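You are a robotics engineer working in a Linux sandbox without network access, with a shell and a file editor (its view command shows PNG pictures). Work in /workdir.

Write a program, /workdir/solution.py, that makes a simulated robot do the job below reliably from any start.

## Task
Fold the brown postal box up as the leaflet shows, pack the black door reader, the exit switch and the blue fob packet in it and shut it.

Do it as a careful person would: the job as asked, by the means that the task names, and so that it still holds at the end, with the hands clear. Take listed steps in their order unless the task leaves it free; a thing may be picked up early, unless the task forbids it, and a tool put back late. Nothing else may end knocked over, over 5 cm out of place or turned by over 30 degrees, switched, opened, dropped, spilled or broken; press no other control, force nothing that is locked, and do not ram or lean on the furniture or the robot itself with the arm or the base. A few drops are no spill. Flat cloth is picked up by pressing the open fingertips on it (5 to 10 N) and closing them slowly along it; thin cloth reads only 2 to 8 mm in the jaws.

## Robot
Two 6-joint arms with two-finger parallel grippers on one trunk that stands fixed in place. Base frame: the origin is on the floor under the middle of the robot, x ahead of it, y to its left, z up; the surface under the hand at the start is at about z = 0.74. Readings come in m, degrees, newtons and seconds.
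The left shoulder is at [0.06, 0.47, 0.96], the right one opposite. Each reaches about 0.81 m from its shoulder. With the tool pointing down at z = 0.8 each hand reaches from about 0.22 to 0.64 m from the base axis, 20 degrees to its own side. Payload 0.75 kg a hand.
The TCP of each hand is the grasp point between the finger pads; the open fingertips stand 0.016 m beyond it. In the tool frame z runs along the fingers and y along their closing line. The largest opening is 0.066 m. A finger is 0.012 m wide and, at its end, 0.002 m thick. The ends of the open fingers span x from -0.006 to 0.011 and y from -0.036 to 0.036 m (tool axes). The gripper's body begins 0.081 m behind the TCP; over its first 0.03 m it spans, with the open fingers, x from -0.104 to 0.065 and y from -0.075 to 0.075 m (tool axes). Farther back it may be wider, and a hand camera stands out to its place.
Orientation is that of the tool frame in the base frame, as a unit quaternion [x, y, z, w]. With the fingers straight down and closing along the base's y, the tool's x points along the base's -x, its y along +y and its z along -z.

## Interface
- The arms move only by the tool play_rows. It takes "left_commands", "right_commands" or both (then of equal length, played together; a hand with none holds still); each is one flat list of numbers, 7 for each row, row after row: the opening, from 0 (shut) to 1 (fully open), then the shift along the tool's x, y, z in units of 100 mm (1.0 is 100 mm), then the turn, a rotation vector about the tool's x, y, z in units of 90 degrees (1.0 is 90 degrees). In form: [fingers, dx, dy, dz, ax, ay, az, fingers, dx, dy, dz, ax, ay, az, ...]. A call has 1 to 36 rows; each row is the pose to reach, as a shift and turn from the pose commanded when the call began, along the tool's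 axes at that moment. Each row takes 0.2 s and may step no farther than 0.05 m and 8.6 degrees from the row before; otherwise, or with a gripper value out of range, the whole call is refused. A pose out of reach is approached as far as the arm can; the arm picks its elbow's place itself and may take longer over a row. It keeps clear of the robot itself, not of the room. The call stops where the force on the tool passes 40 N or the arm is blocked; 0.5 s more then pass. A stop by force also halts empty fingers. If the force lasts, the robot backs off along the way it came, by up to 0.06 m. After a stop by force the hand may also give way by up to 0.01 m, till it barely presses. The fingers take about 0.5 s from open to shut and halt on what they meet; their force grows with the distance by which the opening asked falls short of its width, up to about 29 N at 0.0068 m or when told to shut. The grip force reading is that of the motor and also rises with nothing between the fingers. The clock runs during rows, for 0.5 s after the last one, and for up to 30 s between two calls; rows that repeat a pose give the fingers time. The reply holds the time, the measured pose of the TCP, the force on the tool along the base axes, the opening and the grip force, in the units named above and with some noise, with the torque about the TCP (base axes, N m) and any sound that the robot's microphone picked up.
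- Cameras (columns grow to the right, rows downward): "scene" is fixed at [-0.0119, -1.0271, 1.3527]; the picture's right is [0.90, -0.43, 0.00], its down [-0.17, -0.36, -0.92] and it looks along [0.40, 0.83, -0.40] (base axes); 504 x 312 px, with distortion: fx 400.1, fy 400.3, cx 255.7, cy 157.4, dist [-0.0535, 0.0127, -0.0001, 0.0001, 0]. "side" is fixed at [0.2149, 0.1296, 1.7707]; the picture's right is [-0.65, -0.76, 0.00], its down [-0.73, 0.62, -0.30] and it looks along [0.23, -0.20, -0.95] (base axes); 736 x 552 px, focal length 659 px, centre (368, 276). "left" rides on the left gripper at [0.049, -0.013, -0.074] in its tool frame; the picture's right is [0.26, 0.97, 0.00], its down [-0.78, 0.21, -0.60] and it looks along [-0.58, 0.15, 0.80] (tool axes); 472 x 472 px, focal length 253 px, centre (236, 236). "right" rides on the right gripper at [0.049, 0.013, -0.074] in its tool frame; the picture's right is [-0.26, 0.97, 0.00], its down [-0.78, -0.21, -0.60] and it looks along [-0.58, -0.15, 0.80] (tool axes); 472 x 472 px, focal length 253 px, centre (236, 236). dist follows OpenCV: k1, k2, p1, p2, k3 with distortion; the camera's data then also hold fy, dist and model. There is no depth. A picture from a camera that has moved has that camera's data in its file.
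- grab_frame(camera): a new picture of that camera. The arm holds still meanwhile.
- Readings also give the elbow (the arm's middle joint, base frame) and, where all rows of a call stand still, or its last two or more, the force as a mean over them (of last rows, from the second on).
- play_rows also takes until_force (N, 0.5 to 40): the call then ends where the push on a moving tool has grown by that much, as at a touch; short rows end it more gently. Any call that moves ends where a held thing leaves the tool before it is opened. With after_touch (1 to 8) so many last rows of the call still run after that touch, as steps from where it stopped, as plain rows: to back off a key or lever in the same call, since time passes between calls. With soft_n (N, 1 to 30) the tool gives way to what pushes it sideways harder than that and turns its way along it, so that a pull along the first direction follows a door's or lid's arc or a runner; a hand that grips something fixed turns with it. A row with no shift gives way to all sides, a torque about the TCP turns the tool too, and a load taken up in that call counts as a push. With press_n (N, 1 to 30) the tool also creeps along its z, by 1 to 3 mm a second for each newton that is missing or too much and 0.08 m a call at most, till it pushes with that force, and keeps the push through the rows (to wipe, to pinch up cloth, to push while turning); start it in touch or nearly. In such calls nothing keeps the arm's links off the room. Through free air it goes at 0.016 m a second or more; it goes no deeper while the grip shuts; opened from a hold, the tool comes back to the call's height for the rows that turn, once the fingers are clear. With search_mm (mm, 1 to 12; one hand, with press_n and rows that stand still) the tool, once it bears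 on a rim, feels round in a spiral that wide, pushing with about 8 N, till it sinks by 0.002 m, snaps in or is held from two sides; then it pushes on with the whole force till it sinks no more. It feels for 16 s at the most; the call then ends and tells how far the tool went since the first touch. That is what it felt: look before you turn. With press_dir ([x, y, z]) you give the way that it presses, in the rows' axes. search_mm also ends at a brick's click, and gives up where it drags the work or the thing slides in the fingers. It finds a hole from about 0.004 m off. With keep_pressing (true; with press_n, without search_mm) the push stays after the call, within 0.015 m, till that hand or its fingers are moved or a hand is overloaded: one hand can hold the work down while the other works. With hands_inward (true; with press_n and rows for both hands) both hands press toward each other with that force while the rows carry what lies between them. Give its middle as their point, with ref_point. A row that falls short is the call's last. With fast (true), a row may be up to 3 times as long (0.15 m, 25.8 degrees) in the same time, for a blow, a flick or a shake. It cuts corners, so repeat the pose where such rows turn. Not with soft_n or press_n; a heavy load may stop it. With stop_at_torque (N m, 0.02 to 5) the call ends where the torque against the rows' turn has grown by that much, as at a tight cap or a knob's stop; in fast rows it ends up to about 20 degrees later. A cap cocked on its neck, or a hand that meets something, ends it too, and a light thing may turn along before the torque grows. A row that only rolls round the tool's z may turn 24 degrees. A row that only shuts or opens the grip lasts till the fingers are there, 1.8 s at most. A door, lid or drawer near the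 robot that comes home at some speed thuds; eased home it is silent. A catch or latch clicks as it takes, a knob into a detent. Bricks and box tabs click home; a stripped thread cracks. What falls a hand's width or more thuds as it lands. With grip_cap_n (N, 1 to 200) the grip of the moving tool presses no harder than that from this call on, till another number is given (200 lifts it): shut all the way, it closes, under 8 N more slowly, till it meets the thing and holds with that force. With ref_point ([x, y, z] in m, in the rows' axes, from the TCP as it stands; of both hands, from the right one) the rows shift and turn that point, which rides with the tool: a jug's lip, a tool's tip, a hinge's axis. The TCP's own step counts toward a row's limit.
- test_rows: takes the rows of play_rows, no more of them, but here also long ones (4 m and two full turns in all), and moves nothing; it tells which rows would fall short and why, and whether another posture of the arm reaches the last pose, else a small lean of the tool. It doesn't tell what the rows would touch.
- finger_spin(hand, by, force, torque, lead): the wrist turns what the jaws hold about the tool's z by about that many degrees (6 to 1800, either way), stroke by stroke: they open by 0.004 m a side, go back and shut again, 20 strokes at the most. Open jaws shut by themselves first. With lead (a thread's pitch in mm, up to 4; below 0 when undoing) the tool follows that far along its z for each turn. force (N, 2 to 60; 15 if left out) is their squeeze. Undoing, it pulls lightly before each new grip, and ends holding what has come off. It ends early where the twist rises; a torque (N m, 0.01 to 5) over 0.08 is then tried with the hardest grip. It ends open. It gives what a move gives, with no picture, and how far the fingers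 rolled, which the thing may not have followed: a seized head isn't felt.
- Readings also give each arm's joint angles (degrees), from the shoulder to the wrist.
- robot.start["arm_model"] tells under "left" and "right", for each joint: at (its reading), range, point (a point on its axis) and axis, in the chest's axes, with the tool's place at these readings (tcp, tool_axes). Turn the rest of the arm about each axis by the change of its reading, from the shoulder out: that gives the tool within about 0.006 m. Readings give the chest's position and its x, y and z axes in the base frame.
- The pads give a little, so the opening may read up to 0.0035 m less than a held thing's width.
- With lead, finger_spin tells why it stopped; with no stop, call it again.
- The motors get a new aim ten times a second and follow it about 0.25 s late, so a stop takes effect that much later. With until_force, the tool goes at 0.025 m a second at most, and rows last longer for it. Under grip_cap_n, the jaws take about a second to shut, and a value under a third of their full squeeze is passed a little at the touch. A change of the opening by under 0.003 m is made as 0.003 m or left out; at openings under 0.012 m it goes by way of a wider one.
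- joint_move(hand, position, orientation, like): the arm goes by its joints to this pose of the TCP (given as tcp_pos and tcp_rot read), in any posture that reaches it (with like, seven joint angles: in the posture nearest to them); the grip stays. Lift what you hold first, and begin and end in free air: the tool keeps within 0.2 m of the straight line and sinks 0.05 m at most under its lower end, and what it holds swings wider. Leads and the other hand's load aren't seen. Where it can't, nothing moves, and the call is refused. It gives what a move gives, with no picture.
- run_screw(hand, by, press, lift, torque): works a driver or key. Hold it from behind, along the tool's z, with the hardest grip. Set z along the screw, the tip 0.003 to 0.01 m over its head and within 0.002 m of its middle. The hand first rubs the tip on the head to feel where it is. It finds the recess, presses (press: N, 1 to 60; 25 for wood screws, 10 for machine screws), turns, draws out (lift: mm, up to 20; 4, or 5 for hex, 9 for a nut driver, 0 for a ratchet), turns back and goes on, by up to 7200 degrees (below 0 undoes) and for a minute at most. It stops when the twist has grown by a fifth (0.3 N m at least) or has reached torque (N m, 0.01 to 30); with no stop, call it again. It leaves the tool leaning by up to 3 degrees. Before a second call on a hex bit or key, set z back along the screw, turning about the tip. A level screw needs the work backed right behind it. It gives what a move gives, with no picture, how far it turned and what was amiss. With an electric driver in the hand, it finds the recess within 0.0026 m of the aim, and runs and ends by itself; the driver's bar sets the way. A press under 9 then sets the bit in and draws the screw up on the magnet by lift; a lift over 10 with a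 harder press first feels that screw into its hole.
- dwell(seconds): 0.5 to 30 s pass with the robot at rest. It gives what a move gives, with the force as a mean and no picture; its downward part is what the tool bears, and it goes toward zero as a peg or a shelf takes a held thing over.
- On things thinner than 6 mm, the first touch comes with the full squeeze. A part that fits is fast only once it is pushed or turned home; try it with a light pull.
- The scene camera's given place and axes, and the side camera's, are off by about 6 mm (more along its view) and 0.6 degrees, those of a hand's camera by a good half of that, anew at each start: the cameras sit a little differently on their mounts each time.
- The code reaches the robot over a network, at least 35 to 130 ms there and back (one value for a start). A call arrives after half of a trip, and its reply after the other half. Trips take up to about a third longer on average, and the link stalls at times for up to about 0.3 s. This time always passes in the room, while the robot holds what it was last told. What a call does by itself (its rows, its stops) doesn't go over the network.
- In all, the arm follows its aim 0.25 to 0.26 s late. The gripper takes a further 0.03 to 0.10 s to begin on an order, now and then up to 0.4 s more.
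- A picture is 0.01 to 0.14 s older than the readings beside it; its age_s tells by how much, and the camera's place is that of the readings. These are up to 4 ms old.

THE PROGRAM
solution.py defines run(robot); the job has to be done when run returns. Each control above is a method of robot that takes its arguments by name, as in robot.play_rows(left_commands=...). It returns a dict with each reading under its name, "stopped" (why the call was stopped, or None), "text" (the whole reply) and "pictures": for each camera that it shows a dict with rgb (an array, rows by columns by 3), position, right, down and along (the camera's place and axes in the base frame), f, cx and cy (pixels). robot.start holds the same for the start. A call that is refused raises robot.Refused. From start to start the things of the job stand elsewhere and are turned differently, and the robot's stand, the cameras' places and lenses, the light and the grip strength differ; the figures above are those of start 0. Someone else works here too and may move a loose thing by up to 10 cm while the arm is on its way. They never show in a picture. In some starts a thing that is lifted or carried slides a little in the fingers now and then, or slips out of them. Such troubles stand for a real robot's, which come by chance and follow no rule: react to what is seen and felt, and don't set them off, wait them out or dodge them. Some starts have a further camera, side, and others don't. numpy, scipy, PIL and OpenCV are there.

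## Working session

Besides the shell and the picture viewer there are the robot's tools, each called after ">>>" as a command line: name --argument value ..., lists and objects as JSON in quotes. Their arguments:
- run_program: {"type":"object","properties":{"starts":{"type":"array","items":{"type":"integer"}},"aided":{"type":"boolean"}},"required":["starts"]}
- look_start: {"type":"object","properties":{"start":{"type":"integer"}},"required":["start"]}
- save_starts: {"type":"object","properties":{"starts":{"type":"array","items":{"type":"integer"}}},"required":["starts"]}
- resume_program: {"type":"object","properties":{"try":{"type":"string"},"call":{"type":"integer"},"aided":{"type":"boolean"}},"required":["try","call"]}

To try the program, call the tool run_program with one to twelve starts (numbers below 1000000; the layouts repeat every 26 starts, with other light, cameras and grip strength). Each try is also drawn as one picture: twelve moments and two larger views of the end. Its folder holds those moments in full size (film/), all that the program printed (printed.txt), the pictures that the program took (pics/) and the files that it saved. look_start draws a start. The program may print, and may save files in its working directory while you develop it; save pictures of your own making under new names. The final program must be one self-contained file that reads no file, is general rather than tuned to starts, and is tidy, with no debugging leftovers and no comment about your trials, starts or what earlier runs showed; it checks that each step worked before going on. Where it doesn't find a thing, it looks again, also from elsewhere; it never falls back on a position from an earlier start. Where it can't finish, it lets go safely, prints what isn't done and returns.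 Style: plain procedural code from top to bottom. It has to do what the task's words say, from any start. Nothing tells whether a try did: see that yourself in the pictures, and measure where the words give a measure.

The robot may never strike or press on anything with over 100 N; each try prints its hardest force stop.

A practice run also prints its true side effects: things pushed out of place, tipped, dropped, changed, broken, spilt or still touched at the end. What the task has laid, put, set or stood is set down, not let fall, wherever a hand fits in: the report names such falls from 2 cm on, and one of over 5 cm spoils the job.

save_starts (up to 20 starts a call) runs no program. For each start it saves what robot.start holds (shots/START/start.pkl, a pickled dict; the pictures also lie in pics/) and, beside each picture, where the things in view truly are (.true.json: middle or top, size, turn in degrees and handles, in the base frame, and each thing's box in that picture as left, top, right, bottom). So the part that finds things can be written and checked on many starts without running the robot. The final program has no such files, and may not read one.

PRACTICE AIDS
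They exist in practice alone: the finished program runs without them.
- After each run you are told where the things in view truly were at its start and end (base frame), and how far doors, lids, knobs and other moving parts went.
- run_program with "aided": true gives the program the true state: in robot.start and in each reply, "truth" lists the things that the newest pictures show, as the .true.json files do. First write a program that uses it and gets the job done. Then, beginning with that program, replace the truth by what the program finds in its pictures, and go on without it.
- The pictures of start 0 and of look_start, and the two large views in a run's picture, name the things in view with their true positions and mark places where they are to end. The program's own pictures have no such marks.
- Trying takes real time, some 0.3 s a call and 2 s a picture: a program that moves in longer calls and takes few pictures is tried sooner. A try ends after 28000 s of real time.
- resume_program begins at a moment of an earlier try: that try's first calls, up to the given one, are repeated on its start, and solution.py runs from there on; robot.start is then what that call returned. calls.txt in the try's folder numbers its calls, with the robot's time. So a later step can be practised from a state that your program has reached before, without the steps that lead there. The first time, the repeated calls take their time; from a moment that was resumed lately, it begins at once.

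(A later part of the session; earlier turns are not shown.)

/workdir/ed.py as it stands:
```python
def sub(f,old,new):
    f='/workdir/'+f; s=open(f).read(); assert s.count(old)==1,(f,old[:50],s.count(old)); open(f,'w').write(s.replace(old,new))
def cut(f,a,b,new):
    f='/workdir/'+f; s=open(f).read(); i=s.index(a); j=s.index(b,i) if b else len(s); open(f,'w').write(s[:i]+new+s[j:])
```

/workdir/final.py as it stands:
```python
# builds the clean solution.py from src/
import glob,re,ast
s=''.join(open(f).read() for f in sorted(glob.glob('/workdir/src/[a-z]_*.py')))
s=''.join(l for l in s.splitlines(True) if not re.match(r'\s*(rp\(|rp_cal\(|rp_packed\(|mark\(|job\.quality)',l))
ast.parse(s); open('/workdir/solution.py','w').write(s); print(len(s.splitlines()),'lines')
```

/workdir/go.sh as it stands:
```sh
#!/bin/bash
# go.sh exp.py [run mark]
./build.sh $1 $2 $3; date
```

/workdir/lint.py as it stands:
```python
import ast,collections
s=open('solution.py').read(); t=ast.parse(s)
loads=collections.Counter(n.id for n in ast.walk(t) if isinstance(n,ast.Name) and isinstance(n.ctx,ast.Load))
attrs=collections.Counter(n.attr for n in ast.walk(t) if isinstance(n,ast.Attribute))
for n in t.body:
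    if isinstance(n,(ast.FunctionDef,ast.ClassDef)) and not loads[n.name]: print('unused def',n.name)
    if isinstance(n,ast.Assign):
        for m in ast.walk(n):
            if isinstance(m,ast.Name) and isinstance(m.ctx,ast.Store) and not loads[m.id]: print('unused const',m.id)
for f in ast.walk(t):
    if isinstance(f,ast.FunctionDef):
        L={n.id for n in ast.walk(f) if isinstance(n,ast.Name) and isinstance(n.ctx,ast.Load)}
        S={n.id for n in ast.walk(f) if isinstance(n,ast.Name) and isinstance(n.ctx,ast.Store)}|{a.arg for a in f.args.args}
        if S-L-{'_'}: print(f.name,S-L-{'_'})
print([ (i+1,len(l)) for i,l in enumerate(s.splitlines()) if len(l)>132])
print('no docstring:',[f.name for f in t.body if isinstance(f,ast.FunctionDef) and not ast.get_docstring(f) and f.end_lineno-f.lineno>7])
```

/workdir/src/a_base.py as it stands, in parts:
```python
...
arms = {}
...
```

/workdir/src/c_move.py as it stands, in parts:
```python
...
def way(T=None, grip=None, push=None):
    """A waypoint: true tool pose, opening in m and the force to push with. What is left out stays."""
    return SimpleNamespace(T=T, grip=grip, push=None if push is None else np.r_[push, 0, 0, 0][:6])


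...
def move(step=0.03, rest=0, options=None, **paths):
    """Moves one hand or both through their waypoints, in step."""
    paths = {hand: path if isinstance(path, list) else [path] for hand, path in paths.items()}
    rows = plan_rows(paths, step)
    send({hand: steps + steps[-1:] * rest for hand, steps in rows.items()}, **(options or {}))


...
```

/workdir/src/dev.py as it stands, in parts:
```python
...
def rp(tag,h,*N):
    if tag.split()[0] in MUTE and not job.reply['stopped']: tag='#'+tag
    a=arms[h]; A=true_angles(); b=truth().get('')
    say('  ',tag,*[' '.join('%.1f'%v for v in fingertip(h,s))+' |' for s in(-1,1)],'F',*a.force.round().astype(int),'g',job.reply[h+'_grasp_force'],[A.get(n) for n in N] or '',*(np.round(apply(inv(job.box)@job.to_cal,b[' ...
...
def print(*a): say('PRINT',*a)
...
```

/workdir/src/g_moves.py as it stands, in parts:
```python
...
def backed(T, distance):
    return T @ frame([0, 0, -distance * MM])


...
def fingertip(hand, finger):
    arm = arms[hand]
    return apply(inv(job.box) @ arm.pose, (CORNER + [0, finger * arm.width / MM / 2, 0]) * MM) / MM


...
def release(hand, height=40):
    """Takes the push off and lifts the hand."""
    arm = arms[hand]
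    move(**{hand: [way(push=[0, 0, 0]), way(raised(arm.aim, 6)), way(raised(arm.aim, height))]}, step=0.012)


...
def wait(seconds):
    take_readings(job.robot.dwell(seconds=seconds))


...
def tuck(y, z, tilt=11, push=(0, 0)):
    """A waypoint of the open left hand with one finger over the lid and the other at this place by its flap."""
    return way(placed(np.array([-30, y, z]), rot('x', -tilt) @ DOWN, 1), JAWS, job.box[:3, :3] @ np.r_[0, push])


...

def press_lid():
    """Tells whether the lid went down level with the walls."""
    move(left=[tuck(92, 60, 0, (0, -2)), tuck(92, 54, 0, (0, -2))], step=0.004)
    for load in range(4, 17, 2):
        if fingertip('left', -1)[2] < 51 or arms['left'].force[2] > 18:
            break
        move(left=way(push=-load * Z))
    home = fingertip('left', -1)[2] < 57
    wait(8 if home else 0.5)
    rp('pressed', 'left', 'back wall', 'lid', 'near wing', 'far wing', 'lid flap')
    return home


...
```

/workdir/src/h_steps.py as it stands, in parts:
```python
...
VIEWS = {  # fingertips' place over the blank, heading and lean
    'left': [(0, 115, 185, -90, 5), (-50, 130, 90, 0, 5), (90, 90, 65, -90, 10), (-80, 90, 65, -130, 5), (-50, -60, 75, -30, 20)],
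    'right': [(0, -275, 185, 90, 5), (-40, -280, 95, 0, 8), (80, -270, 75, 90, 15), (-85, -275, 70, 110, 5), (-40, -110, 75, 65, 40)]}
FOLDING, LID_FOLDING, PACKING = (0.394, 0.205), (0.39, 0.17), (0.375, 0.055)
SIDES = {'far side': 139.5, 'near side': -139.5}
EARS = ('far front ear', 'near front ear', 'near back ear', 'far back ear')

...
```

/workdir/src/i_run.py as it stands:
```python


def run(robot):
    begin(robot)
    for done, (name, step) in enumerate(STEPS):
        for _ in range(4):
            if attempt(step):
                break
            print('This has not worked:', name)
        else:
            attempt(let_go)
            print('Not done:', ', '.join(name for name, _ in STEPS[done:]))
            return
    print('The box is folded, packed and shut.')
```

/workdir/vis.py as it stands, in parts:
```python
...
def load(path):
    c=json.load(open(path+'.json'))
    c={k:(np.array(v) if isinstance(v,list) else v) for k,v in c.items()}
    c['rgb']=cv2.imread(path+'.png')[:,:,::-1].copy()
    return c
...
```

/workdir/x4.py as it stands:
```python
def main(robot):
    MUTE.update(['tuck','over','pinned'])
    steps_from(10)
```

>>> resume_program --try "091_start231" --call 480 --aided true

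```text
start 231: the program ran to its end; ended at 1099 s after 40 calls; force stops 0; side effects: none; picture: runs/093_start231/film.png
truly, at the start (base frame, m): brown postal box middle [0.45, 0.05, 0.741], turned -180.0 degrees; black door reader middle [0.523, -0.376, 0.757], turned -78.0 degrees; brown postal box inside top [0.45, 0.048, 0.743], turned -180.0 degrees; exit switch middle [0.44, -0.394, 0.757], turned -78.0 degrees; blue fob packet middle [0.359, -0.411, 0.756], turned -78.0 degrees; brown postal box right back ear middle [0.335, -0.056, 0.741], turned to 0.0 degrees (shut 90.0, open 0.0); brown postal box right side middle [0.334, 0.05, 0.741], turned to 0.0 degrees (shut 90.0, open 0.0); brown postal box right lid wing middle [0.345, -0.16, 0.741], turned to 0.0 degrees (shut 90.0, open 0.0); brown postal box back wall middle [0.45, -0.056, 0.741], turned to -0.0 degrees (shut 90.0, open 0.0); brown postal box right front ear middle [0.334, 0.157, 0.741], turned to -0.0 degrees (shut 90.0, open 0.0); brown postal box lid middle [0.45, -0.157, 0.741], turned to 0.0 degrees (shut 90.0, open 0.0); order board middle [0.435, -0.395, 0.744], turned -78.0 degrees; brown postal box front wall middle [0.45, 0.155, 0.741], turned to -0.0 degrees (shut 90.0, open 0.0); brown postal box wall top middle [0.45, 0.183, 0.741], turned to -0.0 degrees (shut 90.0, open 0.0); brown postal box inner wall middle [0.45, 0.21, 0.741], turned to 0.0 degrees (shut 90.0, open 0.0); brown postal box left back ear middle [0.565, -0.056, 0.741], turned to 0.0 degrees (shut 90.0, open 0.0)
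truly, at the end (base frame, m): brown postal box middle [0.376, 0.066, 0.741], turned 179.0 degrees; black door reader middle [0.381, 0.023, 0.752], turned 180.0 degrees; brown postal box inside top [0.376, 0.064, 0.743], turned 179.0 degrees; exit switch middle [0.407, 0.09, 0.752], turned -90.0 degrees; blue fob packet middle [0.345, 0.089, 0.751], turned -91.0 degrees; order board middle [0.435, -0.395, 0.744], turned -78.0 degrees; brown postal box wall top middle [0.377, 0.144, 0.789], turned to 91.5 degrees (shut 90.0, open 0.0); brown postal box right front ear middle [0.315, 0.145, 0.766], turned to 89.6 degrees (shut 90.0, open 0.0); brown postal box front wall middle [0.377, 0.147, 0.766], turned to 89.4 degrees (shut 90.0, open 0.0); brown postal box inner wall middle [0.377, 0.14, 0.766], turned to 87.6 degrees (shut 90.0, open 0.0); brown postal box lid flap middle [0.377, 0.136, 0.766], turned to 85.8 degrees (shut 90.0, open 0.0); brown postal box left front ear middle [0.439, 0.143, 0.766], turned to 89.6 degrees (shut 90.0, open 0.0); brown postal box lid middle [0.376, 0.058, 0.788], turned to 93.9 degrees (shut 90.0, open 0.0); brown postal box right side middle [0.285, 0.067, 0.766], turned to 90.0 degrees (shut 90.0, open 0.0); brown postal box right lid wing middle [0.289, 0.062, 0.769], turned to 90.5 degrees (shut 90.0, open 0.0); brown postal box back wall middle [0.375, -0.017, 0.766], turned to 87.5 degrees (shut 90.0, open 0.0)
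truly, parts that move: brown postal box right back ear turns from 90 (shut) to 0 (open) degrees: 0 at the start, -71.8 to 152.4 on the way, 89.5 at the end; brown postal box right side turns from 90 (shut) to 0 (open) degrees: 0 at the start, 0 to 158.7 on the way, 90 at the end; brown postal box right lid wing turns from 90 (shut) to 0 (open) degrees: 0 at the start, 0 to 160.4 on the way, 90.5 at the end; brown postal box back wall turns from 90 (shut) to 0 (open) degrees: -0 at the start, -0.3 to 90.5 on the way, 87.5 at the end; brown postal box right front ear turns from 90 (shut) to 0 (open) degrees: -0 at the start, -71.9 to 151.5 on the way, 89.6 at the end; brown postal box lid turns from 90 (shut) to 0 (open) degrees: 0 at the start, -0.8 to 93.9 on the way, 93.9 at the end; brown postal box front wall turns from 90 (shut) to 0 (open) degrees: -0 at the start, -0.1 to 90.5 on the way, 89.4 at the end; brown postal box wall top turns from 90 (shut) to 0 (open) degrees: -0 at the start, -0.7 to 96 on the way, 91.5 at the end
```

```bash
cd /workdir; cat runs/093_start231/out.txt | cut -c1-160; python3 - <<'PY'
import pickle,numpy as np,glob
for d in ['runs/093_start231']:
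    L=[x for x in pickle.load(open(d+'/log.pkl','rb')) if x[0]!='note']
    for i,(k,a,r) in enumerate(L):
        if i>=24:
            A={''.join(w[0] for w in t['name'].split()[3:]):t['now'] for t in r.get('truth',[]) if 'now' in t}
            print(i,k,np.round(r['left_tcp_pos'],4),r['left_wrist_force'],A.get('bw'),A.get('l'),A.get('lf'),r.get('heard'))
PY
```

```text
[484] see l [377  55   0] err [-0.   0.6 -0.1] nw=101(90) q 300 0.88   
[486]    #pinned -54.9 75.6 51.3 | -54.9 75.6 51.3 | F -1 0 16 g 25.8  0 -1 1  
[489]    #over 33.5 -16.4 100.6 | 33.5 -16.4 100.6 | F -1 -1 4 g 24.7 [None, 52.9, 90.5, 92.9, 73.8] 0 -1 1  
[500]    #tuck -33.8 2.0 85.5 | -33.3 66.7 73.2 | F 0 2 -1 g 0.9 [90.5, 66.8, 90.5, None, 106.0] 0 0 1  
[501]    #tuck -30.7 -0.1 81.8 | -30.2 64.5 68.9 | F -1 2 4 g 0.4 [90.3, 68.7, 90.5, None, 110.3] 1 0 1  
[502]    #tuck -30.3 1.3 75.4 | -30.2 65.9 62.5 | F -1 2 3 g 0.6 [90.4, 73.0, 90.5, None, 110.3] 1 0 1  
[503]    #tuck -30.6 2.5 71.5 | -30.3 67.3 59.5 | F -2 4 2 g 0.5 [90.5, 75.4, 90.5, None, 109.6] 1 0 1  
[504]    tucked -30.1 2.6 68.2 | -30.0 68.1 60.4 | F -5 7 6 g 0.5 [90.1, 78.1, 90.5, None, 109.4] 1 0 1  
[508]    pressed -28.9 29.4 49.6 | -29.1 95.3 50.3 | F 0 1 2 g 0.5 [90.4, 90.6, 90.5, None, 89.7] 1 9 1  
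[510]    eased -27.7 27.5 69.5 | -28.0 93.4 69.5 | F 0 0 -2 g 0.0 [87.2, 90.5, 90.5, None, 88.6] 1 9 1  
[514]    pressed -29.1 29.6 48.6 | -29.4 95.5 49.1 | F 1 1 2 g 0.4 [87.9, 93.7, 90.5, None, 86.1] 1 9 1  
[519] see l [379  65  -1] err [  0.1 -12.5  -1.9] l=121(94) lf=73(86) nw=101(90) q 148 0.69  no 
[519] see l [379  65  -1] err [  0.1 -12.4  -1.9] l=87(94) nw=101(90) q 252 1.00   
[520] MARK s10 t=1099
24 play_rows [0.3542 0.0968 0.8195] [-5.0, 7.2, 6.1] 90.1 78.1 109.4 None
25 play_rows [0.3564 0.1151 0.8181] [1.6, -3.6, -0.5] 90.5 79.9 96.3 None
26 play_rows [0.3566 0.1207 0.8104] [0.3, 0.8, 2.1] 90.5 87.6 92.4 None
27 play_rows [0.3555 0.1221 0.8062] [-0.7, 1.7, 2.1] 90.5 90.3 90.0 None
28 dwell [0.3555 0.122  0.8058] [0.2, 1.3, 1.7] 90.4 90.6 89.7 None
29 play_rows [0.3555 0.122  0.8058] [-0.9, 0.6, 2.5] 90.3 90.7 89.6 None
30 play_rows [0.3566 0.1203 0.8254] [-0.1, 0.1, -2.5] 87.2 90.5 88.6 None
31 play_rows [0.3571 0.12   0.8106] [-0.3, 0.7, 1.1] 87.2 90.8 88.5 None
32 play_rows [0.3561 0.1214 0.8074] [-0.1, 0.4, 1.8] 87.5 92.5 87.1 None
33 play_rows [0.3558 0.1217 0.806 ] [1.4, -0.5, 2.2] 87.5 93.2 86.5 None
34 dwell [0.3552 0.1223 0.8047] [1.0, 1.4, 1.8] 87.9 93.7 86.1 None
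35 play_rows [0.357  0.1202 0.8709] [0.2, 1.1, -2.0] 87.5 93.9 85.8 None
36 play_rows [0.3571 0.1197 0.8725] [1.2, -1.3, -1.0] None 93.9 85.8 None
37 play_rows [0.3766 0.169  0.9852] [-0.1, -0.8, 0.4] None 93.9 85.8 None
38 play_rows [0.3765 0.169  0.9846] [1.0, -0.8, 1.2] None 93.9 85.8 NoneTraceback (most recent call last):
  File "<stdin>", line 7, in <module>
KeyError: 'left_tcp_pos'
```

```bash
cd /workdir && python3 - <<'PY'
from ed import *
cut('src/g_moves.py','def press_lid():',None,'''def press_lid(height, seconds):
    """Presses the lid down to this height and holds it so long. Tells whether it went down level with the walls."""
    move(left=[tuck(92, height + 9, 0, (0, -2)), tuck(92, height + 3, 0, (0, -2))], step=0.004)
    for load in np.arange(3.5, 17, 1.5):
        if fingertip('left', -1)[2] < height or arms['left'].force[2] > 18:
            break
        move(left=way(push=-load * Z))
    home = fingertip('left', -1)[2] < 57
    wait(seconds if home else 0.5)
    rp('pressed', 'left', 'back wall', 'lid', 'near wing', 'far wing', 'lid flap')
    return home


def press_lid_home():
    """The lid rises a little when the back wall eases off the right hand, so it is pressed once more."""
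    home = press_lid(51, 8)
    move(right=way(backed(arms['right'].aim, 60)))
    if home:
        release('left', 15)
        rp('eased', 'left', 'back wall', 'lid', 'near wing', 'far wing', 'lid flap')
        home = press_lid(53.5, 2)
    release('left', 60)
    return home
''')
PY
./go.sh x4.py runs/091_start231 s9
```

```text
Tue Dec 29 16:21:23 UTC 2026resume call 480
```

>>> resume_program --try "091_start231" --call 480 --aided true

```text
start 231: the program ran to its end; ended at 1096 s after 43 calls; force stops 0; side effects: none; picture: runs/094_start231/film.png
truly, at the start (base frame, m): brown postal box middle [0.45, 0.05, 0.741], turned -180.0 degrees; black door reader middle [0.523, -0.376, 0.757], turned -78.0 degrees; brown postal box inside top [0.45, 0.048, 0.743], turned -180.0 degrees; exit switch middle [0.44, -0.394, 0.757], turned -78.0 degrees; blue fob packet middle [0.359, -0.411, 0.756], turned -78.0 degrees; brown postal box right back ear middle [0.335, -0.056, 0.741], turned to 0.0 degrees (shut 90.0, open 0.0); brown postal box right side middle [0.334, 0.05, 0.741], turned to 0.0 degrees (shut 90.0, open 0.0); brown postal box right lid wing middle [0.345, -0.16, 0.741], turned to 0.0 degrees (shut 90.0, open 0.0); brown postal box back wall middle [0.45, -0.056, 0.741], turned to -0.0 degrees (shut 90.0, open 0.0); brown postal box right front ear middle [0.334, 0.157, 0.741], turned to -0.0 degrees (shut 90.0, open 0.0); brown postal box lid middle [0.45, -0.157, 0.741], turned to 0.0 degrees (shut 90.0, open 0.0); order board middle [0.435, -0.395, 0.744], turned -78.0 degrees; brown postal box front wall middle [0.45, 0.155, 0.741], turned to -0.0 degrees (shut 90.0, open 0.0); brown postal box wall top middle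 [0.45, 0.183, 0.741], turned to -0.0 degrees (shut 90.0, open 0.0); brown postal box inner wall middle [0.45, 0.21, 0.741], turned to 0.0 degrees (shut 90.0, open 0.0); brown postal box left back ear middle [0.565, -0.056, 0.741], turned to 0.0 degrees (shut 90.0, open 0.0)
truly, at the end (base frame, m): brown postal box middle [0.376, 0.063, 0.741], turned 180.0 degrees; black door reader middle [0.381, 0.02, 0.752], turned -180.0 degrees; exit switch middle [0.406, 0.087, 0.752], turned -90.0 degrees; blue fob packet middle [0.344, 0.085, 0.751], turned -91.0 degrees; order board middle [0.435, -0.395, 0.744], turned -78.0 degrees; brown postal box wall top middle [0.376, 0.142, 0.789], turned to 91.6 degrees (shut 90.0, open 0.0); brown postal box front wall middle [0.376, 0.145, 0.766], turned to 89.4 degrees (shut 90.0, open 0.0); brown postal box inner wall middle [0.376, 0.138, 0.766], turned to 87.6 degrees (shut 90.0, open 0.0); brown postal box lid flap middle [0.376, 0.133, 0.77], turned to 86.9 degrees (shut 90.0, open 0.0); brown postal box lid middle [0.376, 0.056, 0.789], turned to 92.7 degrees (shut 90.0, open 0.0); brown postal box right lid wing middle [0.289, 0.06, 0.771], turned to 90.5 degrees (shut 90.0, open 0.0); brown postal box right side middle [0.285, 0.064, 0.766], turned to 90.0 degrees (shut 90.0, open 0.0); brown postal box back wall middle [0.376, -0.02, 0.766], turned to 87.4 degrees (shut 90.0, open 0.0); brown postal box left lid wing middle [0.462, 0.059, 0.771], turned to 92.9 degrees (shut 90.0, open 0.0); brown postal box left side middle [0.468, 0.063, 0.766], turned to 90.0 degrees (shut 90.0, open 0.0)
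truly, parts that move: brown postal box right back ear turns from 90 (shut) to 0 (open) degrees: 0 at the start, 0 to 90 on the way, 89.4 at the end; brown postal box right side turns from 90 (shut) to 0 (open) degrees: 0 at the start, 0 to 90 on the way, 90 at the end; brown postal box right lid wing turns from 90 (shut) to 0 (open) degrees: 0 at the start, 0 to 90.5 on the way, 90.5 at the end; brown postal box back wall turns from 90 (shut) to 0 (open) degrees: -0 at the start, -0 to 90.5 on the way, 87.4 at the end; brown postal box right front ear turns from 90 (shut) to 0 (open) degrees: -0 at the start, -0 to -0 on the way, -0 at the end; brown postal box lid turns from 90 (shut) to 0 (open) degrees: 0 at the start, -0.4 to 92.7 on the way, 92.7 at the end; brown postal box front wall turns from 90 (shut) to 0 (open) degrees: -0 at the start, -0 to 90.6 on the way, 89.4 at the end; brown postal box wall top turns from 90 (shut) to 0 (open) degrees: -0 at the start, -0 to 91.6 on the way, 91.6 at the end
```

```bash
cd /workdir && python3 final.py && python3 lint.py; awk 'length>132{print FILENAME": "FNR": "$0}' src/[a-z]_*.py; grep -n -i -E "\brp\b|mark\(|truth|pickle|open\(|quality|start [0-9]|run [0-9]" solution.py; diff old/solution_clean_v2.py solution.py
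```

```text
1492 lines
unused const _
unused const _
unused const _
[(1112, 134)]
no docstring: ['run']
src/h_steps.py: 7:     'right': [(0, -275, 185, 90, 5), (-40, -280, 95, 0, 8), (80, -270, 75, 90, 15), (-85, -275, 70, 110, 5), (-40, -110, 75, 65, 40)]}
1085,1089c1085,1089
< def press_lid_home():
<     """Tells whether the lid went down level with the walls."""
<     move(left=[tuck(92, 60, 0, (0, -2)), tuck(92, 54, 0, (0, -2))], step=0.004)
<     for load in range(4, 17, 2):
<         if fingertip('left', -1)[2] < 51 or arms['left'].force[2] > 18:
---
> def press_lid(height, seconds):
>     """Presses the lid down to this height and holds it so long. Tells whether it went down level with the walls."""
>     move(left=[tuck(92, height + 9, 0, (0, -2)), tuck(92, height + 3, 0, (0, -2))], step=0.004)
>     for load in np.arange(3.5, 17, 1.5):
>         if fingertip('left', -1)[2] < height or arms['left'].force[2] > 18:
1093c1093,1099
<     wait(8 if home else 0.5)
---
>     wait(seconds if home else 0.5)
>     return home
> 
> 
> def press_lid_home():
>     """The lid rises a little when the back wall eases off the right hand, so it is pressed once more."""
>     home = press_lid(51, 8)
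1094a1101,1103
>     if home:
>         release('left', 15)
>         home = press_lid(53.5, 2)
```

```bash
cd /workdir && python3 - <<'PY'
from ed import *
sub('src/h_steps.py',"""    'left': [(0, 115, 185, -90, 5), (-50, 130, 90, 0, 5), (90, 90, 65, -90, 10), (-80, 90, 65, -130, 5), (-50, -60, 75, -30, 20)],
    'right': [(0, -275, 185, 90, 5), (-40, -280, 95, 0, 8), (80, -270, 75, 90, 15), (-85, -275, 70, 110, 5), (-40, -110, 75, 65, 40)]}
""","""    'left': [(0, 115, 185, -90, 5), (-50, 130, 90, 0, 5), (90, 90, 65, -90, 10), (-80, 90, 65, -130, 5),
             (-50, -60, 75, -30, 20)],
    'right': [(0, -275, 185, 90, 5), (-40, -280, 95, 0, 8), (80, -270, 75, 90, 15), (-85, -275, 70, 110, 5),
              (-40, -110, 75, 65, 40)]}
""")
sub('src/i_run.py',"def run(robot):\n","def run(robot):\n    \"\"\"Takes the steps in their order, and repeats one that has not worked.\"\"\"\n")
PY
python3 final.py && python3 lint.py; cp solution.py old/solution_clean_v3.py; rm -rf old/src_v3; cp -r src old/src_v3; md5sum solution.py
```

```text
1495 lines
unused const _
unused const _
unused const _
[]
no docstring: []
78d7c04600d19854cc93f57feb07a210  solution.py
```

>>> run_program --starts '[247,248,249,250,251,252,253,254,255,256,257,258]'

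```text
start 247: the program ran to its end; ended at 1066 s after 534 calls; force stops 0; side effects: none; picture: runs/095_start247/film.png
truly, at the start (base frame, m): brown postal box middle [0.4, 0.1, 0.741], turned -180.0 degrees; black door reader middle [0.46, -0.322, 0.757], turned -82.0 degrees; brown postal box inside top [0.4, 0.098, 0.743], turned -180.0 degrees; exit switch middle [0.376, -0.333, 0.757], turned -82.0 degrees; blue fob packet middle [0.294, -0.344, 0.756], turned -82.0 degrees; brown postal box back wall middle [0.4, -0.006, 0.741], turned to -0.0 degrees (shut 90.0, open 0.0); brown postal box right side middle [0.284, 0.1, 0.741], turned to 0.0 degrees (shut 90.0, open 0.0); brown postal box right back ear middle [0.285, -0.006, 0.741], turned to 0.0 degrees (shut 90.0, open 0.0); order board middle [0.371, -0.334, 0.744], turned -82.0 degrees; brown postal box front wall middle [0.4, 0.205, 0.741], turned to -0.0 degrees (shut 90.0, open 0.0); brown postal box lid middle [0.4, -0.107, 0.741], turned to 0.0 degrees (shut 90.0, open 0.0); brown postal box right front ear middle [0.284, 0.207, 0.741], turned to -0.0 degrees (shut 90.0, open 0.0); brown postal box right lid wing middle [0.295, -0.11, 0.741], turned to 0.0 degrees (shut 90.0, open 0.0); brown postal box left side middle [0.516, 0.1, 0.741], turned to 0.0 degrees (shut 90.0, open 0.0); brown postal box left back ear middle [0.515, -0.006, 0.741], turned to 0.0 degrees (shut 90.0, open 0.0); brown postal box wall top middle [0.4, 0.233, 0.741], turned to -0.0 degrees (shut 90.0, open 0.0)
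truly, at the end (base frame, m): brown postal box middle [0.374, 0.052, 0.741], turned 180.0 degrees; black door reader middle [0.374, 0.006, 0.752], turned -179.0 degrees; exit switch middle [0.405, 0.073, 0.752], turned -89.0 degrees; blue fob packet middle [0.344, 0.076, 0.751], turned -91.0 degrees; order board middle [0.371, -0.334, 0.744], turned -82.0 degrees; brown postal box wall top middle [0.374, 0.13, 0.79], turned to 90.3 degrees (shut 90.0, open 0.0); brown postal box front wall middle [0.374, 0.133, 0.766], turned to 89.4 degrees (shut 90.0, open 0.0); brown postal box right front ear middle [0.312, 0.13, 0.766], turned to 89.6 degrees (shut 90.0, open 0.0); brown postal box lid flap middle [0.374, 0.122, 0.772], turned to 87.7 degrees (shut 90.0, open 0.0); brown postal box inner wall middle [0.374, 0.126, 0.766], turned to 88.9 degrees (shut 90.0, open 0.0); brown postal box left front ear middle [0.437, 0.13, 0.766], turned to 89.6 degrees (shut 90.0, open 0.0); brown postal box lid middle [0.374, 0.044, 0.791], turned to 91.8 degrees (shut 90.0, open 0.0); brown postal box back wall middle [0.374, -0.031, 0.766], turned to 87.3 degrees (shut 90.0, open 0.0); brown postal box right back ear middle [0.31, -0.027, 0.765], turned to 89.5 degrees (shut 90.0, open 0.0); brown postal box right lid wing middle [0.288, 0.048, 0.772], turned to 90.6 degrees (shut 90.0, open 0.0); brown postal box right side middle [0.283, 0.052, 0.766], turned to 90.0 degrees (shut 90.0, open 0.0)
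truly, parts that move: brown postal box back wall turns from 90 (shut) to 0 (open) degrees: -0 at the start, -0.3 to 90.5 on the way, 87.3 at the end; brown postal box right side turns from 90 (shut) to 0 (open) degrees: 0 at the start, 0 to 158.5 on the way, 90 at the end; brown postal box right back ear turns from 90 (shut) to 0 (open) degrees: 0 at the start, -71.2 to 153.5 on the way, 89.5 at the end; brown postal box front wall turns from 90 (shut) to 0 (open) degrees: -0 at the start, -0.6 to 90.7 on the way, 89.4 at the end; brown postal box lid turns from 90 (shut) to 0 (open) degrees: 0 at the start, -0.8 to 91.9 on the way, 91.8 at the end; brown postal box right front ear turns from 90 (shut) to 0 (open) degrees: -0 at the start, -71.3 to 152.1 on the way, 89.6 at the end; brown postal box right lid wing turns from 90 (shut) to 0 (open) degrees: 0 at the start, 0 to 162.1 on the way, 90.6 at the end; brown postal box left side turns from 90 (shut) to 0 (open) degrees: 0 at the start, -0.1 to 159.2 on the way, 90 at the end
This has not worked: raise the lid's wings and flap
The box is folded, packed and shut.

start 248: the program ran to its end; ended at 1102 s after 542 calls; force stops 0; side effects: none; picture: runs/095_start248/film.png
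truly, at the start (base frame, m): brown postal box middle [0.45, 0.1, 0.741], turned -180.0 degrees; black door reader middle [0.424, -0.474, 0.757], turned -173.0 degrees; brown postal box inside top [0.45, 0.098, 0.743], turned -180.0 degrees; exit switch middle [0.413, -0.389, 0.757], turned -173.0 degrees; blue fob packet middle [0.403, -0.307, 0.756], turned -173.0 degrees; brown postal box right side middle [0.334, 0.1, 0.741], turned to 0.0 degrees (shut 90.0, open 0.0); brown postal box right back ear middle [0.335, -0.006, 0.741], turned to 0.0 degrees (shut 90.0, open 0.0); brown postal box back wall middle [0.45, -0.006, 0.741], turned to -0.0 degrees (shut 90.0, open 0.0); order board middle [0.412, -0.384, 0.744], turned -173.0 degrees; brown postal box right front ear middle [0.334, 0.207, 0.741], turned to -0.0 degrees (shut 90.0, open 0.0); brown postal box right lid wing middle [0.345, -0.11, 0.741], turned to 0.0 degrees (shut 90.0, open 0.0); brown postal box front wall middle [0.45, 0.205, 0.741], turned to -0.0 degrees (shut 90.0, open 0.0); brown postal box lid middle [0.45, -0.107, 0.741], turned to 0.0 degrees (shut 90.0, open 0.0); brown postal box wall top middle [0.45, 0.233, 0.741], turned to -0.0 degrees (shut 90.0, open 0.0); brown postal box left side middle [0.566, 0.1, 0.741], turned to 0.0 degrees (shut 90.0, open 0.0); brown postal box left back ear middle [0.565, -0.006, 0.741], turned to 0.0 degrees (shut 90.0, open 0.0)
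truly, at the end (base frame, m): brown postal box middle [0.382, 0.056, 0.741], turned 180.0 degrees; black door reader middle [0.384, 0.012, 0.752], turned 178.0 degrees; exit switch middle [0.414, 0.075, 0.752], turned -91.0 degrees; blue fob packet middle [0.349, 0.079, 0.751], turned -90.0 degrees; order board middle [0.413, -0.384, 0.744], turned -173.0 degrees; brown postal box wall top middle [0.383, 0.135, 0.789], turned to 91.3 degrees (shut 90.0, open 0.0); brown postal box front wall middle [0.383, 0.138, 0.766], turned to 89.4 degrees (shut 90.0, open 0.0); brown postal box lid flap middle [0.383, 0.127, 0.772], turned to 87.5 degrees (shut 90.0, open 0.0); brown postal box inner wall middle [0.383, 0.131, 0.766], turned to 87.9 degrees (shut 90.0, open 0.0); brown postal box left front ear middle [0.445, 0.134, 0.766], turned to 89.6 degrees (shut 90.0, open 0.0); brown postal box lid middle [0.382, 0.049, 0.79], turned to 92.0 degrees (shut 90.0, open 0.0); brown postal box right lid wing middle [0.296, 0.053, 0.772], turned to 90.5 degrees (shut 90.0, open 0.0); brown postal box right side middle [0.291, 0.057, 0.766], turned to 90.0 degrees (shut 90.0, open 0.0); brown postal box back wall middle [0.382, -0.026, 0.766], turned to 87.3 degrees (shut 90.0, open 0.0); brown postal box right back ear middle [0.317, -0.022, 0.765], turned to 89.4 degrees (shut 90.0, open 0.0); brown postal box left back ear middle [0.446, -0.023, 0.765], turned to 89.4 degrees (shut 90.0, open 0.0)
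truly, parts that move: brown postal box right side turns from 90 (shut) to 0 (open) degrees: 0 at the start, 0 to 158.2 on the way, 90 at the end; brown postal box right back ear turns from 90 (shut) to 0 (open) degrees: 0 at the start, -70.3 to 154.5 on the way, 89.4 at the end; brown postal box back wall turns from 90 (shut) to 0 (open) degrees: -0 at the start, -0.4 to 90.5 on the way, 87.3 at the end; brown postal box right front ear turns from 90 (shut) to 0 (open) degrees: -0 at the start, -70.3 to 154.5 on the way, 89.6 at the end; brown postal box right lid wing turns from 90 (shut) to 0 (open) degrees: 0 at the start, 0 to 161.8 on the way, 90.5 at the end; brown postal box front wall turns from 90 (shut) to 0 (open) degrees: -0 at the start, -0.8 to 90.6 on the way, 89.4 at the end; brown postal box lid turns from 90 (shut) to 0 (open) degrees: 0 at the start, -0.8 to 92 on the way, 92 at the end; brown postal box wall top turns from 90 (shut) to 0 (open) degrees: -0 at the start, -0.3 to 95.6 on the way, 91.3 at the end
This has not worked: pack the door reader
The box is folded, packed and shut.

start 249: the program ran to its end; ended at 1250 s after 602 calls; force stops 0; side effects: none; picture: runs/095_start249/film.png
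truly, at the start (base frame, m): brown postal box middle [0.5, 0.2, 0.741], turned -180.0 degrees; black door reader middle [0.567, -0.272, 0.757], turned -97.0 degrees; brown postal box inside top [0.5, 0.198, 0.743], turned -180.0 degrees; exit switch middle [0.482, -0.262, 0.757], turned -97.0 degrees; blue fob packet middle [0.4, -0.252, 0.756], turned -97.0 degrees; brown postal box right side middle [0.384, 0.2, 0.741], turned to 0.0 degrees (shut 90.0, open 0.0); brown postal box right back ear middle [0.385, 0.094, 0.741], turned to 0.0 degrees (shut 90.0, open 0.0); brown postal box right front ear middle [0.384, 0.307, 0.741], turned to -0.0 degrees (shut 90.0, open 0.0); brown postal box back wall middle [0.5, 0.094, 0.741], turned to -0.0 degrees (shut 90.0, open 0.0); brown postal box front wall middle [0.5, 0.305, 0.741], turned to -0.0 degrees (shut 90.0, open 0.0); brown postal box right lid wing middle [0.395, -0.01, 0.741], turned to 0.0 degrees (shut 90.0, open 0.0); brown postal box wall top middle [0.5, 0.333, 0.741], turned to -0.0 degrees (shut 90.0, open 0.0); brown postal box inner wall middle [0.5, 0.36, 0.741], turned to 0.0 degrees (shut 90.0, open 0.0); brown postal box lid middle [0.5, -0.007, 0.741], turned to 0.0 degrees (shut 90.0, open 0.0); order board middle [0.477, -0.261, 0.744], turned -97.0 degrees; brown postal box left side middle [0.616, 0.2, 0.741], turned to 0.0 degrees (shut 90.0, open 0.0)
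truly, at the end (base frame, m): brown postal box middle [0.383, 0.054, 0.741], turned 180.0 degrees; black door reader middle [0.383, 0.011, 0.752], turned 180.0 degrees; brown postal box inside top [0.383, 0.052, 0.743], turned 180.0 degrees; exit switch middle [0.413, 0.079, 0.752], turned -90.0 degrees; blue fob packet middle [0.351, 0.077, 0.751], turned -91.0 degrees; order board middle [0.477, -0.261, 0.744], turned -97.0 degrees; brown postal box wall top middle [0.383, 0.132, 0.79], turned to 88.0 degrees (shut 90.0, open 0.0); brown postal box right front ear middle [0.321, 0.132, 0.765], turned to 89.6 degrees (shut 90.0, open 0.0); brown postal box front wall middle [0.383, 0.136, 0.766], turned to 89.4 degrees (shut 90.0, open 0.0); brown postal box inner wall middle [0.383, 0.129, 0.766], turned to 91.1 degrees (shut 90.0, open 0.0); brown postal box lid flap middle [0.383, 0.124, 0.77], turned to 87.2 degrees (shut 90.0, open 0.0); brown postal box left front ear middle [0.445, 0.132, 0.766], turned to 89.6 degrees (shut 90.0, open 0.0); brown postal box lid middle [0.383, 0.047, 0.79], turned to 92.4 degrees (shut 90.0, open 0.0); brown postal box right lid wing middle [0.296, 0.05, 0.771], turned to 90.8 degrees (shut 90.0, open 0.0); brown postal box right side middle [0.292, 0.054, 0.766], turned to 90.1 degrees (shut 90.0, open 0.0); brown postal box back wall middle [0.383, -0.029, 0.766], turned to 87.4 degrees (shut 90.0, open 0.0)
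truly, parts that move: brown postal box right side turns from 90 (shut) to 0 (open) degrees: 0 at the start, 0 to 158.7 on the way, 90.1 at the end; brown postal box right back ear turns from 90 (shut) to 0 (open) degrees: 0 at the start, -71.8 to 153.2 on the way, 89.7 at the end; brown postal box right front ear turns from 90 (shut) to 0 (open) degrees: -0 at the start, -71.8 to 153.3 on the way, 89.6 at the end; brown postal box back wall turns from 90 (shut) to 0 (open) degrees: -0 at the start, -0.8 to 90.5 on the way, 87.4 at the end; brown postal box front wall turns from 90 (shut) to 0 (open) degrees: -0 at the start, -0.6 to 90.6 on the way, 89.4 at the end; brown postal box right lid wing turns from 90 (shut) to 0 (open) degrees: 0 at the start, 0 to 160.3 on the way, 90.8 at the end; brown postal box wall top turns from 90 (shut) to 0 (open) degrees: -0 at the start, -0.3 to 96.3 on the way, 88 at the end; brown postal box inner wall turns from 90 (shut) to 0 (open) degrees: 0 at the start, 0 to 108.2 on the way, 91.1 at the end
The box is folded, packed and shut.

start 250: the program ran to its end; ended at 1134 s after 563 calls; force stops 0; side effects: none; picture: runs/095_start250/film.png
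truly, at the start (base frame, m): brown postal box middle [0.45, 0.1, 0.741], turned -180.0 degrees; black door reader middle [0.335, -0.323, 0.757], turned 81.0 degrees; brown postal box inside top [0.45, 0.098, 0.743], turned -180.0 degrees; exit switch middle [0.419, -0.336, 0.757], turned 81.0 degrees; blue fob packet middle [0.501, -0.349, 0.756], turned 81.0 degrees; brown postal box right back ear middle [0.335, -0.006, 0.741], turned to 0.0 degrees (shut 90.0, open 0.0); brown postal box right side middle [0.334, 0.1, 0.741], turned to 0.0 degrees (shut 90.0, open 0.0); order board middle [0.424, -0.337, 0.744], turned 81.0 degrees; brown postal box back wall middle [0.45, -0.006, 0.741], turned to -0.0 degrees (shut 90.0, open 0.0); brown postal box right lid wing middle [0.345, -0.11, 0.741], turned to 0.0 degrees (shut 90.0, open 0.0); brown postal box lid flap middle [0.45, -0.203, 0.741], turned to 0.0 degrees (shut 90.0, open 0.0); brown postal box lid middle [0.45, -0.107, 0.741], turned to 0.0 degrees (shut 90.0, open 0.0); brown postal box right front ear middle [0.334, 0.207, 0.741], turned to -0.0 degrees (shut 90.0, open 0.0); brown postal box front wall middle [0.45, 0.205, 0.741], turned to -0.0 degrees (shut 90.0, open 0.0); brown postal box left back ear middle [0.565, -0.006, 0.741], turned to 0.0 degrees (shut 90.0, open 0.0); brown postal box left side middle [0.566, 0.1, 0.741], turned to 0.0 degrees (shut 90.0, open 0.0)
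truly, at the end (base frame, m): brown postal box middle [0.375, 0.057, 0.741], turned -180.0 degrees; black door reader middle [0.378, 0.011, 0.752], turned 0.0 degrees; exit switch middle [0.405, 0.082, 0.752], turned 89.0 degrees; blue fob packet middle [0.342, 0.078, 0.751], turned 90.0 degrees; order board middle [0.424, -0.337, 0.744], turned 81.0 degrees; brown postal box wall top middle [0.375, 0.136, 0.789], turned to 90.8 degrees (shut 90.0, open 0.0); brown postal box right front ear middle [0.312, 0.135, 0.766], turned to 89.6 degrees (shut 90.0, open 0.0); brown postal box front wall middle [0.375, 0.139, 0.766], turned to 89.4 degrees (shut 90.0, open 0.0); brown postal box inner wall middle [0.375, 0.132, 0.766], turned to 88.3 degrees (shut 90.0, open 0.0); brown postal box lid flap middle [0.375, 0.127, 0.769], turned to 86.8 degrees (shut 90.0, open 0.0); brown postal box left front ear middle [0.437, 0.136, 0.766], turned to 89.6 degrees (shut 90.0, open 0.0); brown postal box lid middle [0.375, 0.05, 0.789], turned to 92.8 degrees (shut 90.0, open 0.0); brown postal box right side middle [0.283, 0.057, 0.766], turned to 89.9 degrees (shut 90.0, open 0.0); brown postal box right lid wing middle [0.288, 0.053, 0.771], turned to 90.1 degrees (shut 90.0, open 0.0); brown postal box back wall middle [0.375, -0.026, 0.766], turned to 87.4 degrees (shut 90.0, open 0.0); brown postal box right back ear middle [0.311, -0.022, 0.765], turned to 89.4 degrees (shut 90.0, open 0.0)
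truly, parts that move: brown postal box right back ear turns from 90 (shut) to 0 (open) degrees: 0 at the start, -72 to 153.9 on the way, 89.4 at the end; brown postal box right side turns from 90 (shut) to 0 (open) degrees: 0 at the start, 0 to 158.8 on the way, 89.9 at the end; brown postal box back wall turns from 90 (shut) to 0 (open) degrees: -0 at the start, -0.3 to 90.5 on the way, 87.4 at the end; brown postal box right lid wing turns from 90 (shut) to 0 (open) degrees: 0 at the start, 0 to 158 on the way, 90.1 at the end; brown postal box lid flap turns from 90 (shut) to 0 (open) degrees: 0 at the start, 0 to 126.1 on the way, 86.8 at the end; brown postal box lid turns from 90 (shut) to 0 (open) degrees: 0 at the start, -0.7 to 92.8 on the way, 92.8 at the end; brown postal box right front ear turns from 90 (shut) to 0 (open) degrees: -0 at the start, -72.1 to 152 on the way, 89.6 at the end; brown postal box front wall turns from 90 (shut) to 0 (open) degrees: -0 at the start, -0.7 to 90.6 on the way, 89.4 at the end
The box is folded, packed and shut.

start 251: the program ran to its end; ended at 1045 s after 526 calls; force stops 0; side effects: none; picture: runs/095_start251/film.png
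truly, at the start (base frame, m): brown postal box middle [0.4, 0.15, 0.741], turned -180.0 degrees; black door reader middle [0.483, -0.304, 0.757], turned -74.0 degrees; brown postal box inside top [0.4, 0.148, 0.743], turned -180.0 degrees; exit switch middle [0.401, -0.327, 0.757], turned -74.0 degrees; blue fob packet middle [0.321, -0.349, 0.756], turned -74.0 degrees; order board middle [0.396, -0.328, 0.744], turned -74.0 degrees; brown postal box back wall middle [0.4, 0.044, 0.741], turned to -0.0 degrees (shut 90.0, open 0.0); brown postal box right back ear middle [0.285, 0.044, 0.741], turned to 0.0 degrees (shut 90.0, open 0.0); brown postal box right side middle [0.284, 0.15, 0.741], turned to 0.0 degrees (shut 90.0, open 0.0); brown postal box lid middle [0.4, -0.057, 0.741], turned to 0.0 degrees (shut 90.0, open 0.0); brown postal box right lid wing middle [0.295, -0.06, 0.741], turned to 0.0 degrees (shut 90.0, open 0.0); brown postal box front wall middle [0.4, 0.255, 0.741], turned to -0.0 degrees (shut 90.0, open 0.0); brown postal box lid flap middle [0.4, -0.153, 0.741], turned to 0.0 degrees (shut 90.0, open 0.0); brown postal box right front ear middle [0.284, 0.257, 0.741], turned to -0.0 degrees (shut 90.0, open 0.0); brown postal box left back ear middle [0.515, 0.044, 0.741], turned to 0.0 degrees (shut 90.0, open 0.0); brown postal box left side middle [0.516, 0.15, 0.741], turned to 0.0 degrees (shut 90.0, open 0.0)
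truly, at the end (base frame, m): brown postal box middle [0.379, 0.053, 0.741], turned 180.0 degrees; black door reader middle [0.378, 0.009, 0.752], turned -180.0 degrees; brown postal box inside top [0.379, 0.051, 0.743], turned 180.0 degrees; exit switch middle [0.415, 0.074, 0.752], turned -90.0 degrees; blue fob packet middle [0.35, 0.073, 0.751], turned -90.0 degrees; order board middle [0.396, -0.328, 0.744], turned -74.0 degrees; brown postal box wall top middle [0.379, 0.131, 0.789], turned to 91.7 degrees (shut 90.0, open 0.0); brown postal box right front ear middle [0.317, 0.131, 0.766], turned to 89.6 degrees (shut 90.0, open 0.0); brown postal box front wall middle [0.379, 0.134, 0.766], turned to 89.4 degrees (shut 90.0, open 0.0); brown postal box lid flap middle [0.379, 0.123, 0.778], turned to 89.2 degrees (shut 90.0, open 0.0); brown postal box inner wall middle [0.379, 0.127, 0.766], turned to 87.5 degrees (shut 90.0, open 0.0); brown postal box left front ear middle [0.441, 0.131, 0.765], turned to 89.6 degrees (shut 90.0, open 0.0); brown postal box lid middle [0.379, 0.045, 0.794], turned to 89.7 degrees (shut 90.0, open 0.0); brown postal box right lid wing middle [0.293, 0.049, 0.775], turned to 91.5 degrees (shut 90.0, open 0.0); brown postal box right side middle [0.288, 0.053, 0.766], turned to 90.0 degrees (shut 90.0, open 0.0); brown postal box back wall middle [0.379, -0.03, 0.766], turned to 87.1 degrees (shut 90.0, open 0.0)
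truly, parts that move: brown postal box back wall turns from 90 (shut) to 0 (open) degrees: -0 at the start, -0.7 to 90.5 on the way, 87.1 at the end; brown postal box right back ear turns from 90 (shut) to 0 (open) degrees: 0 at the start, -72.2 to 152.7 on the way, 89.4 at the end; brown postal box right side turns from 90 (shut) to 0 (open) degrees: 0 at the start, 0 to 158.8 on the way, 90 at the end; brown postal box lid turns from 90 (shut) to 0 (open) degrees: 0 at the start, -1.4 to 91.8 on the way, 89.7 at the end; brown postal box right lid wing turns from 90 (shut) to 0 (open) degrees: 0 at the start, 0 to 161.8 on the way, 91.5 at the end; brown postal box front wall turns from 90 (shut) to 0 (open) degrees: -0 at the start, -0.5 to 90.3 on the way, 89.4 at the end; brown postal box lid flap turns from 90 (shut) to 0 (open) degrees: 0 at the start, 0 to 137.3 on the way, 89.2 at the end; brown postal box right front ear turns from 90 (shut) to 0 (open) degrees: -0 at the start, -72.3 to 151.9 on the way, 89.6 at the end
The box is folded, packed and shut.

start 252: the program ran to its end; ended at 1128 s after 535 calls; force stops 0; side effects: none; picture: runs/095_start252/film.png
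truly, at the start (base frame, m): brown postal box middle [0.4, 0.2, 0.741], turned -180.0 degrees; black door reader middle [0.469, -0.258, 0.757], turned -76.0 degrees; brown postal box inside top [0.4, 0.198, 0.743], turned -180.0 degrees; exit switch middle [0.386, -0.278, 0.757], turned -76.0 degrees; blue fob packet middle [0.305, -0.297, 0.756], turned -76.0 degrees; order board middle [0.381, -0.279, 0.744], turned -76.0 degrees; brown postal box lid flap middle [0.4, -0.103, 0.741], turned to 0.0 degrees (shut 90.0, open 0.0); brown postal box lid middle [0.4, -0.007, 0.741], turned to 0.0 degrees (shut 90.0, open 0.0); brown postal box right back ear middle [0.285, 0.094, 0.741], turned to 0.0 degrees (shut 90.0, open 0.0); brown postal box right lid wing middle [0.295, -0.01, 0.741], turned to 0.0 degrees (shut 90.0, open 0.0); brown postal box right side middle [0.284, 0.2, 0.741], turned to 0.0 degrees (shut 90.0, open 0.0); brown postal box left lid wing middle [0.505, -0.01, 0.741], turned to 0.0 degrees (shut 90.0, open 0.0); brown postal box back wall middle [0.4, 0.094, 0.741], turned to -0.0 degrees (shut 90.0, open 0.0); brown postal box right front ear middle [0.284, 0.307, 0.741], turned to -0.0 degrees (shut 90.0, open 0.0); brown postal box left back ear middle [0.515, 0.094, 0.741], turned to 0.0 degrees (shut 90.0, open 0.0); brown postal box front wall middle [0.4, 0.305, 0.741], turned to -0.0 degrees (shut 90.0, open 0.0)
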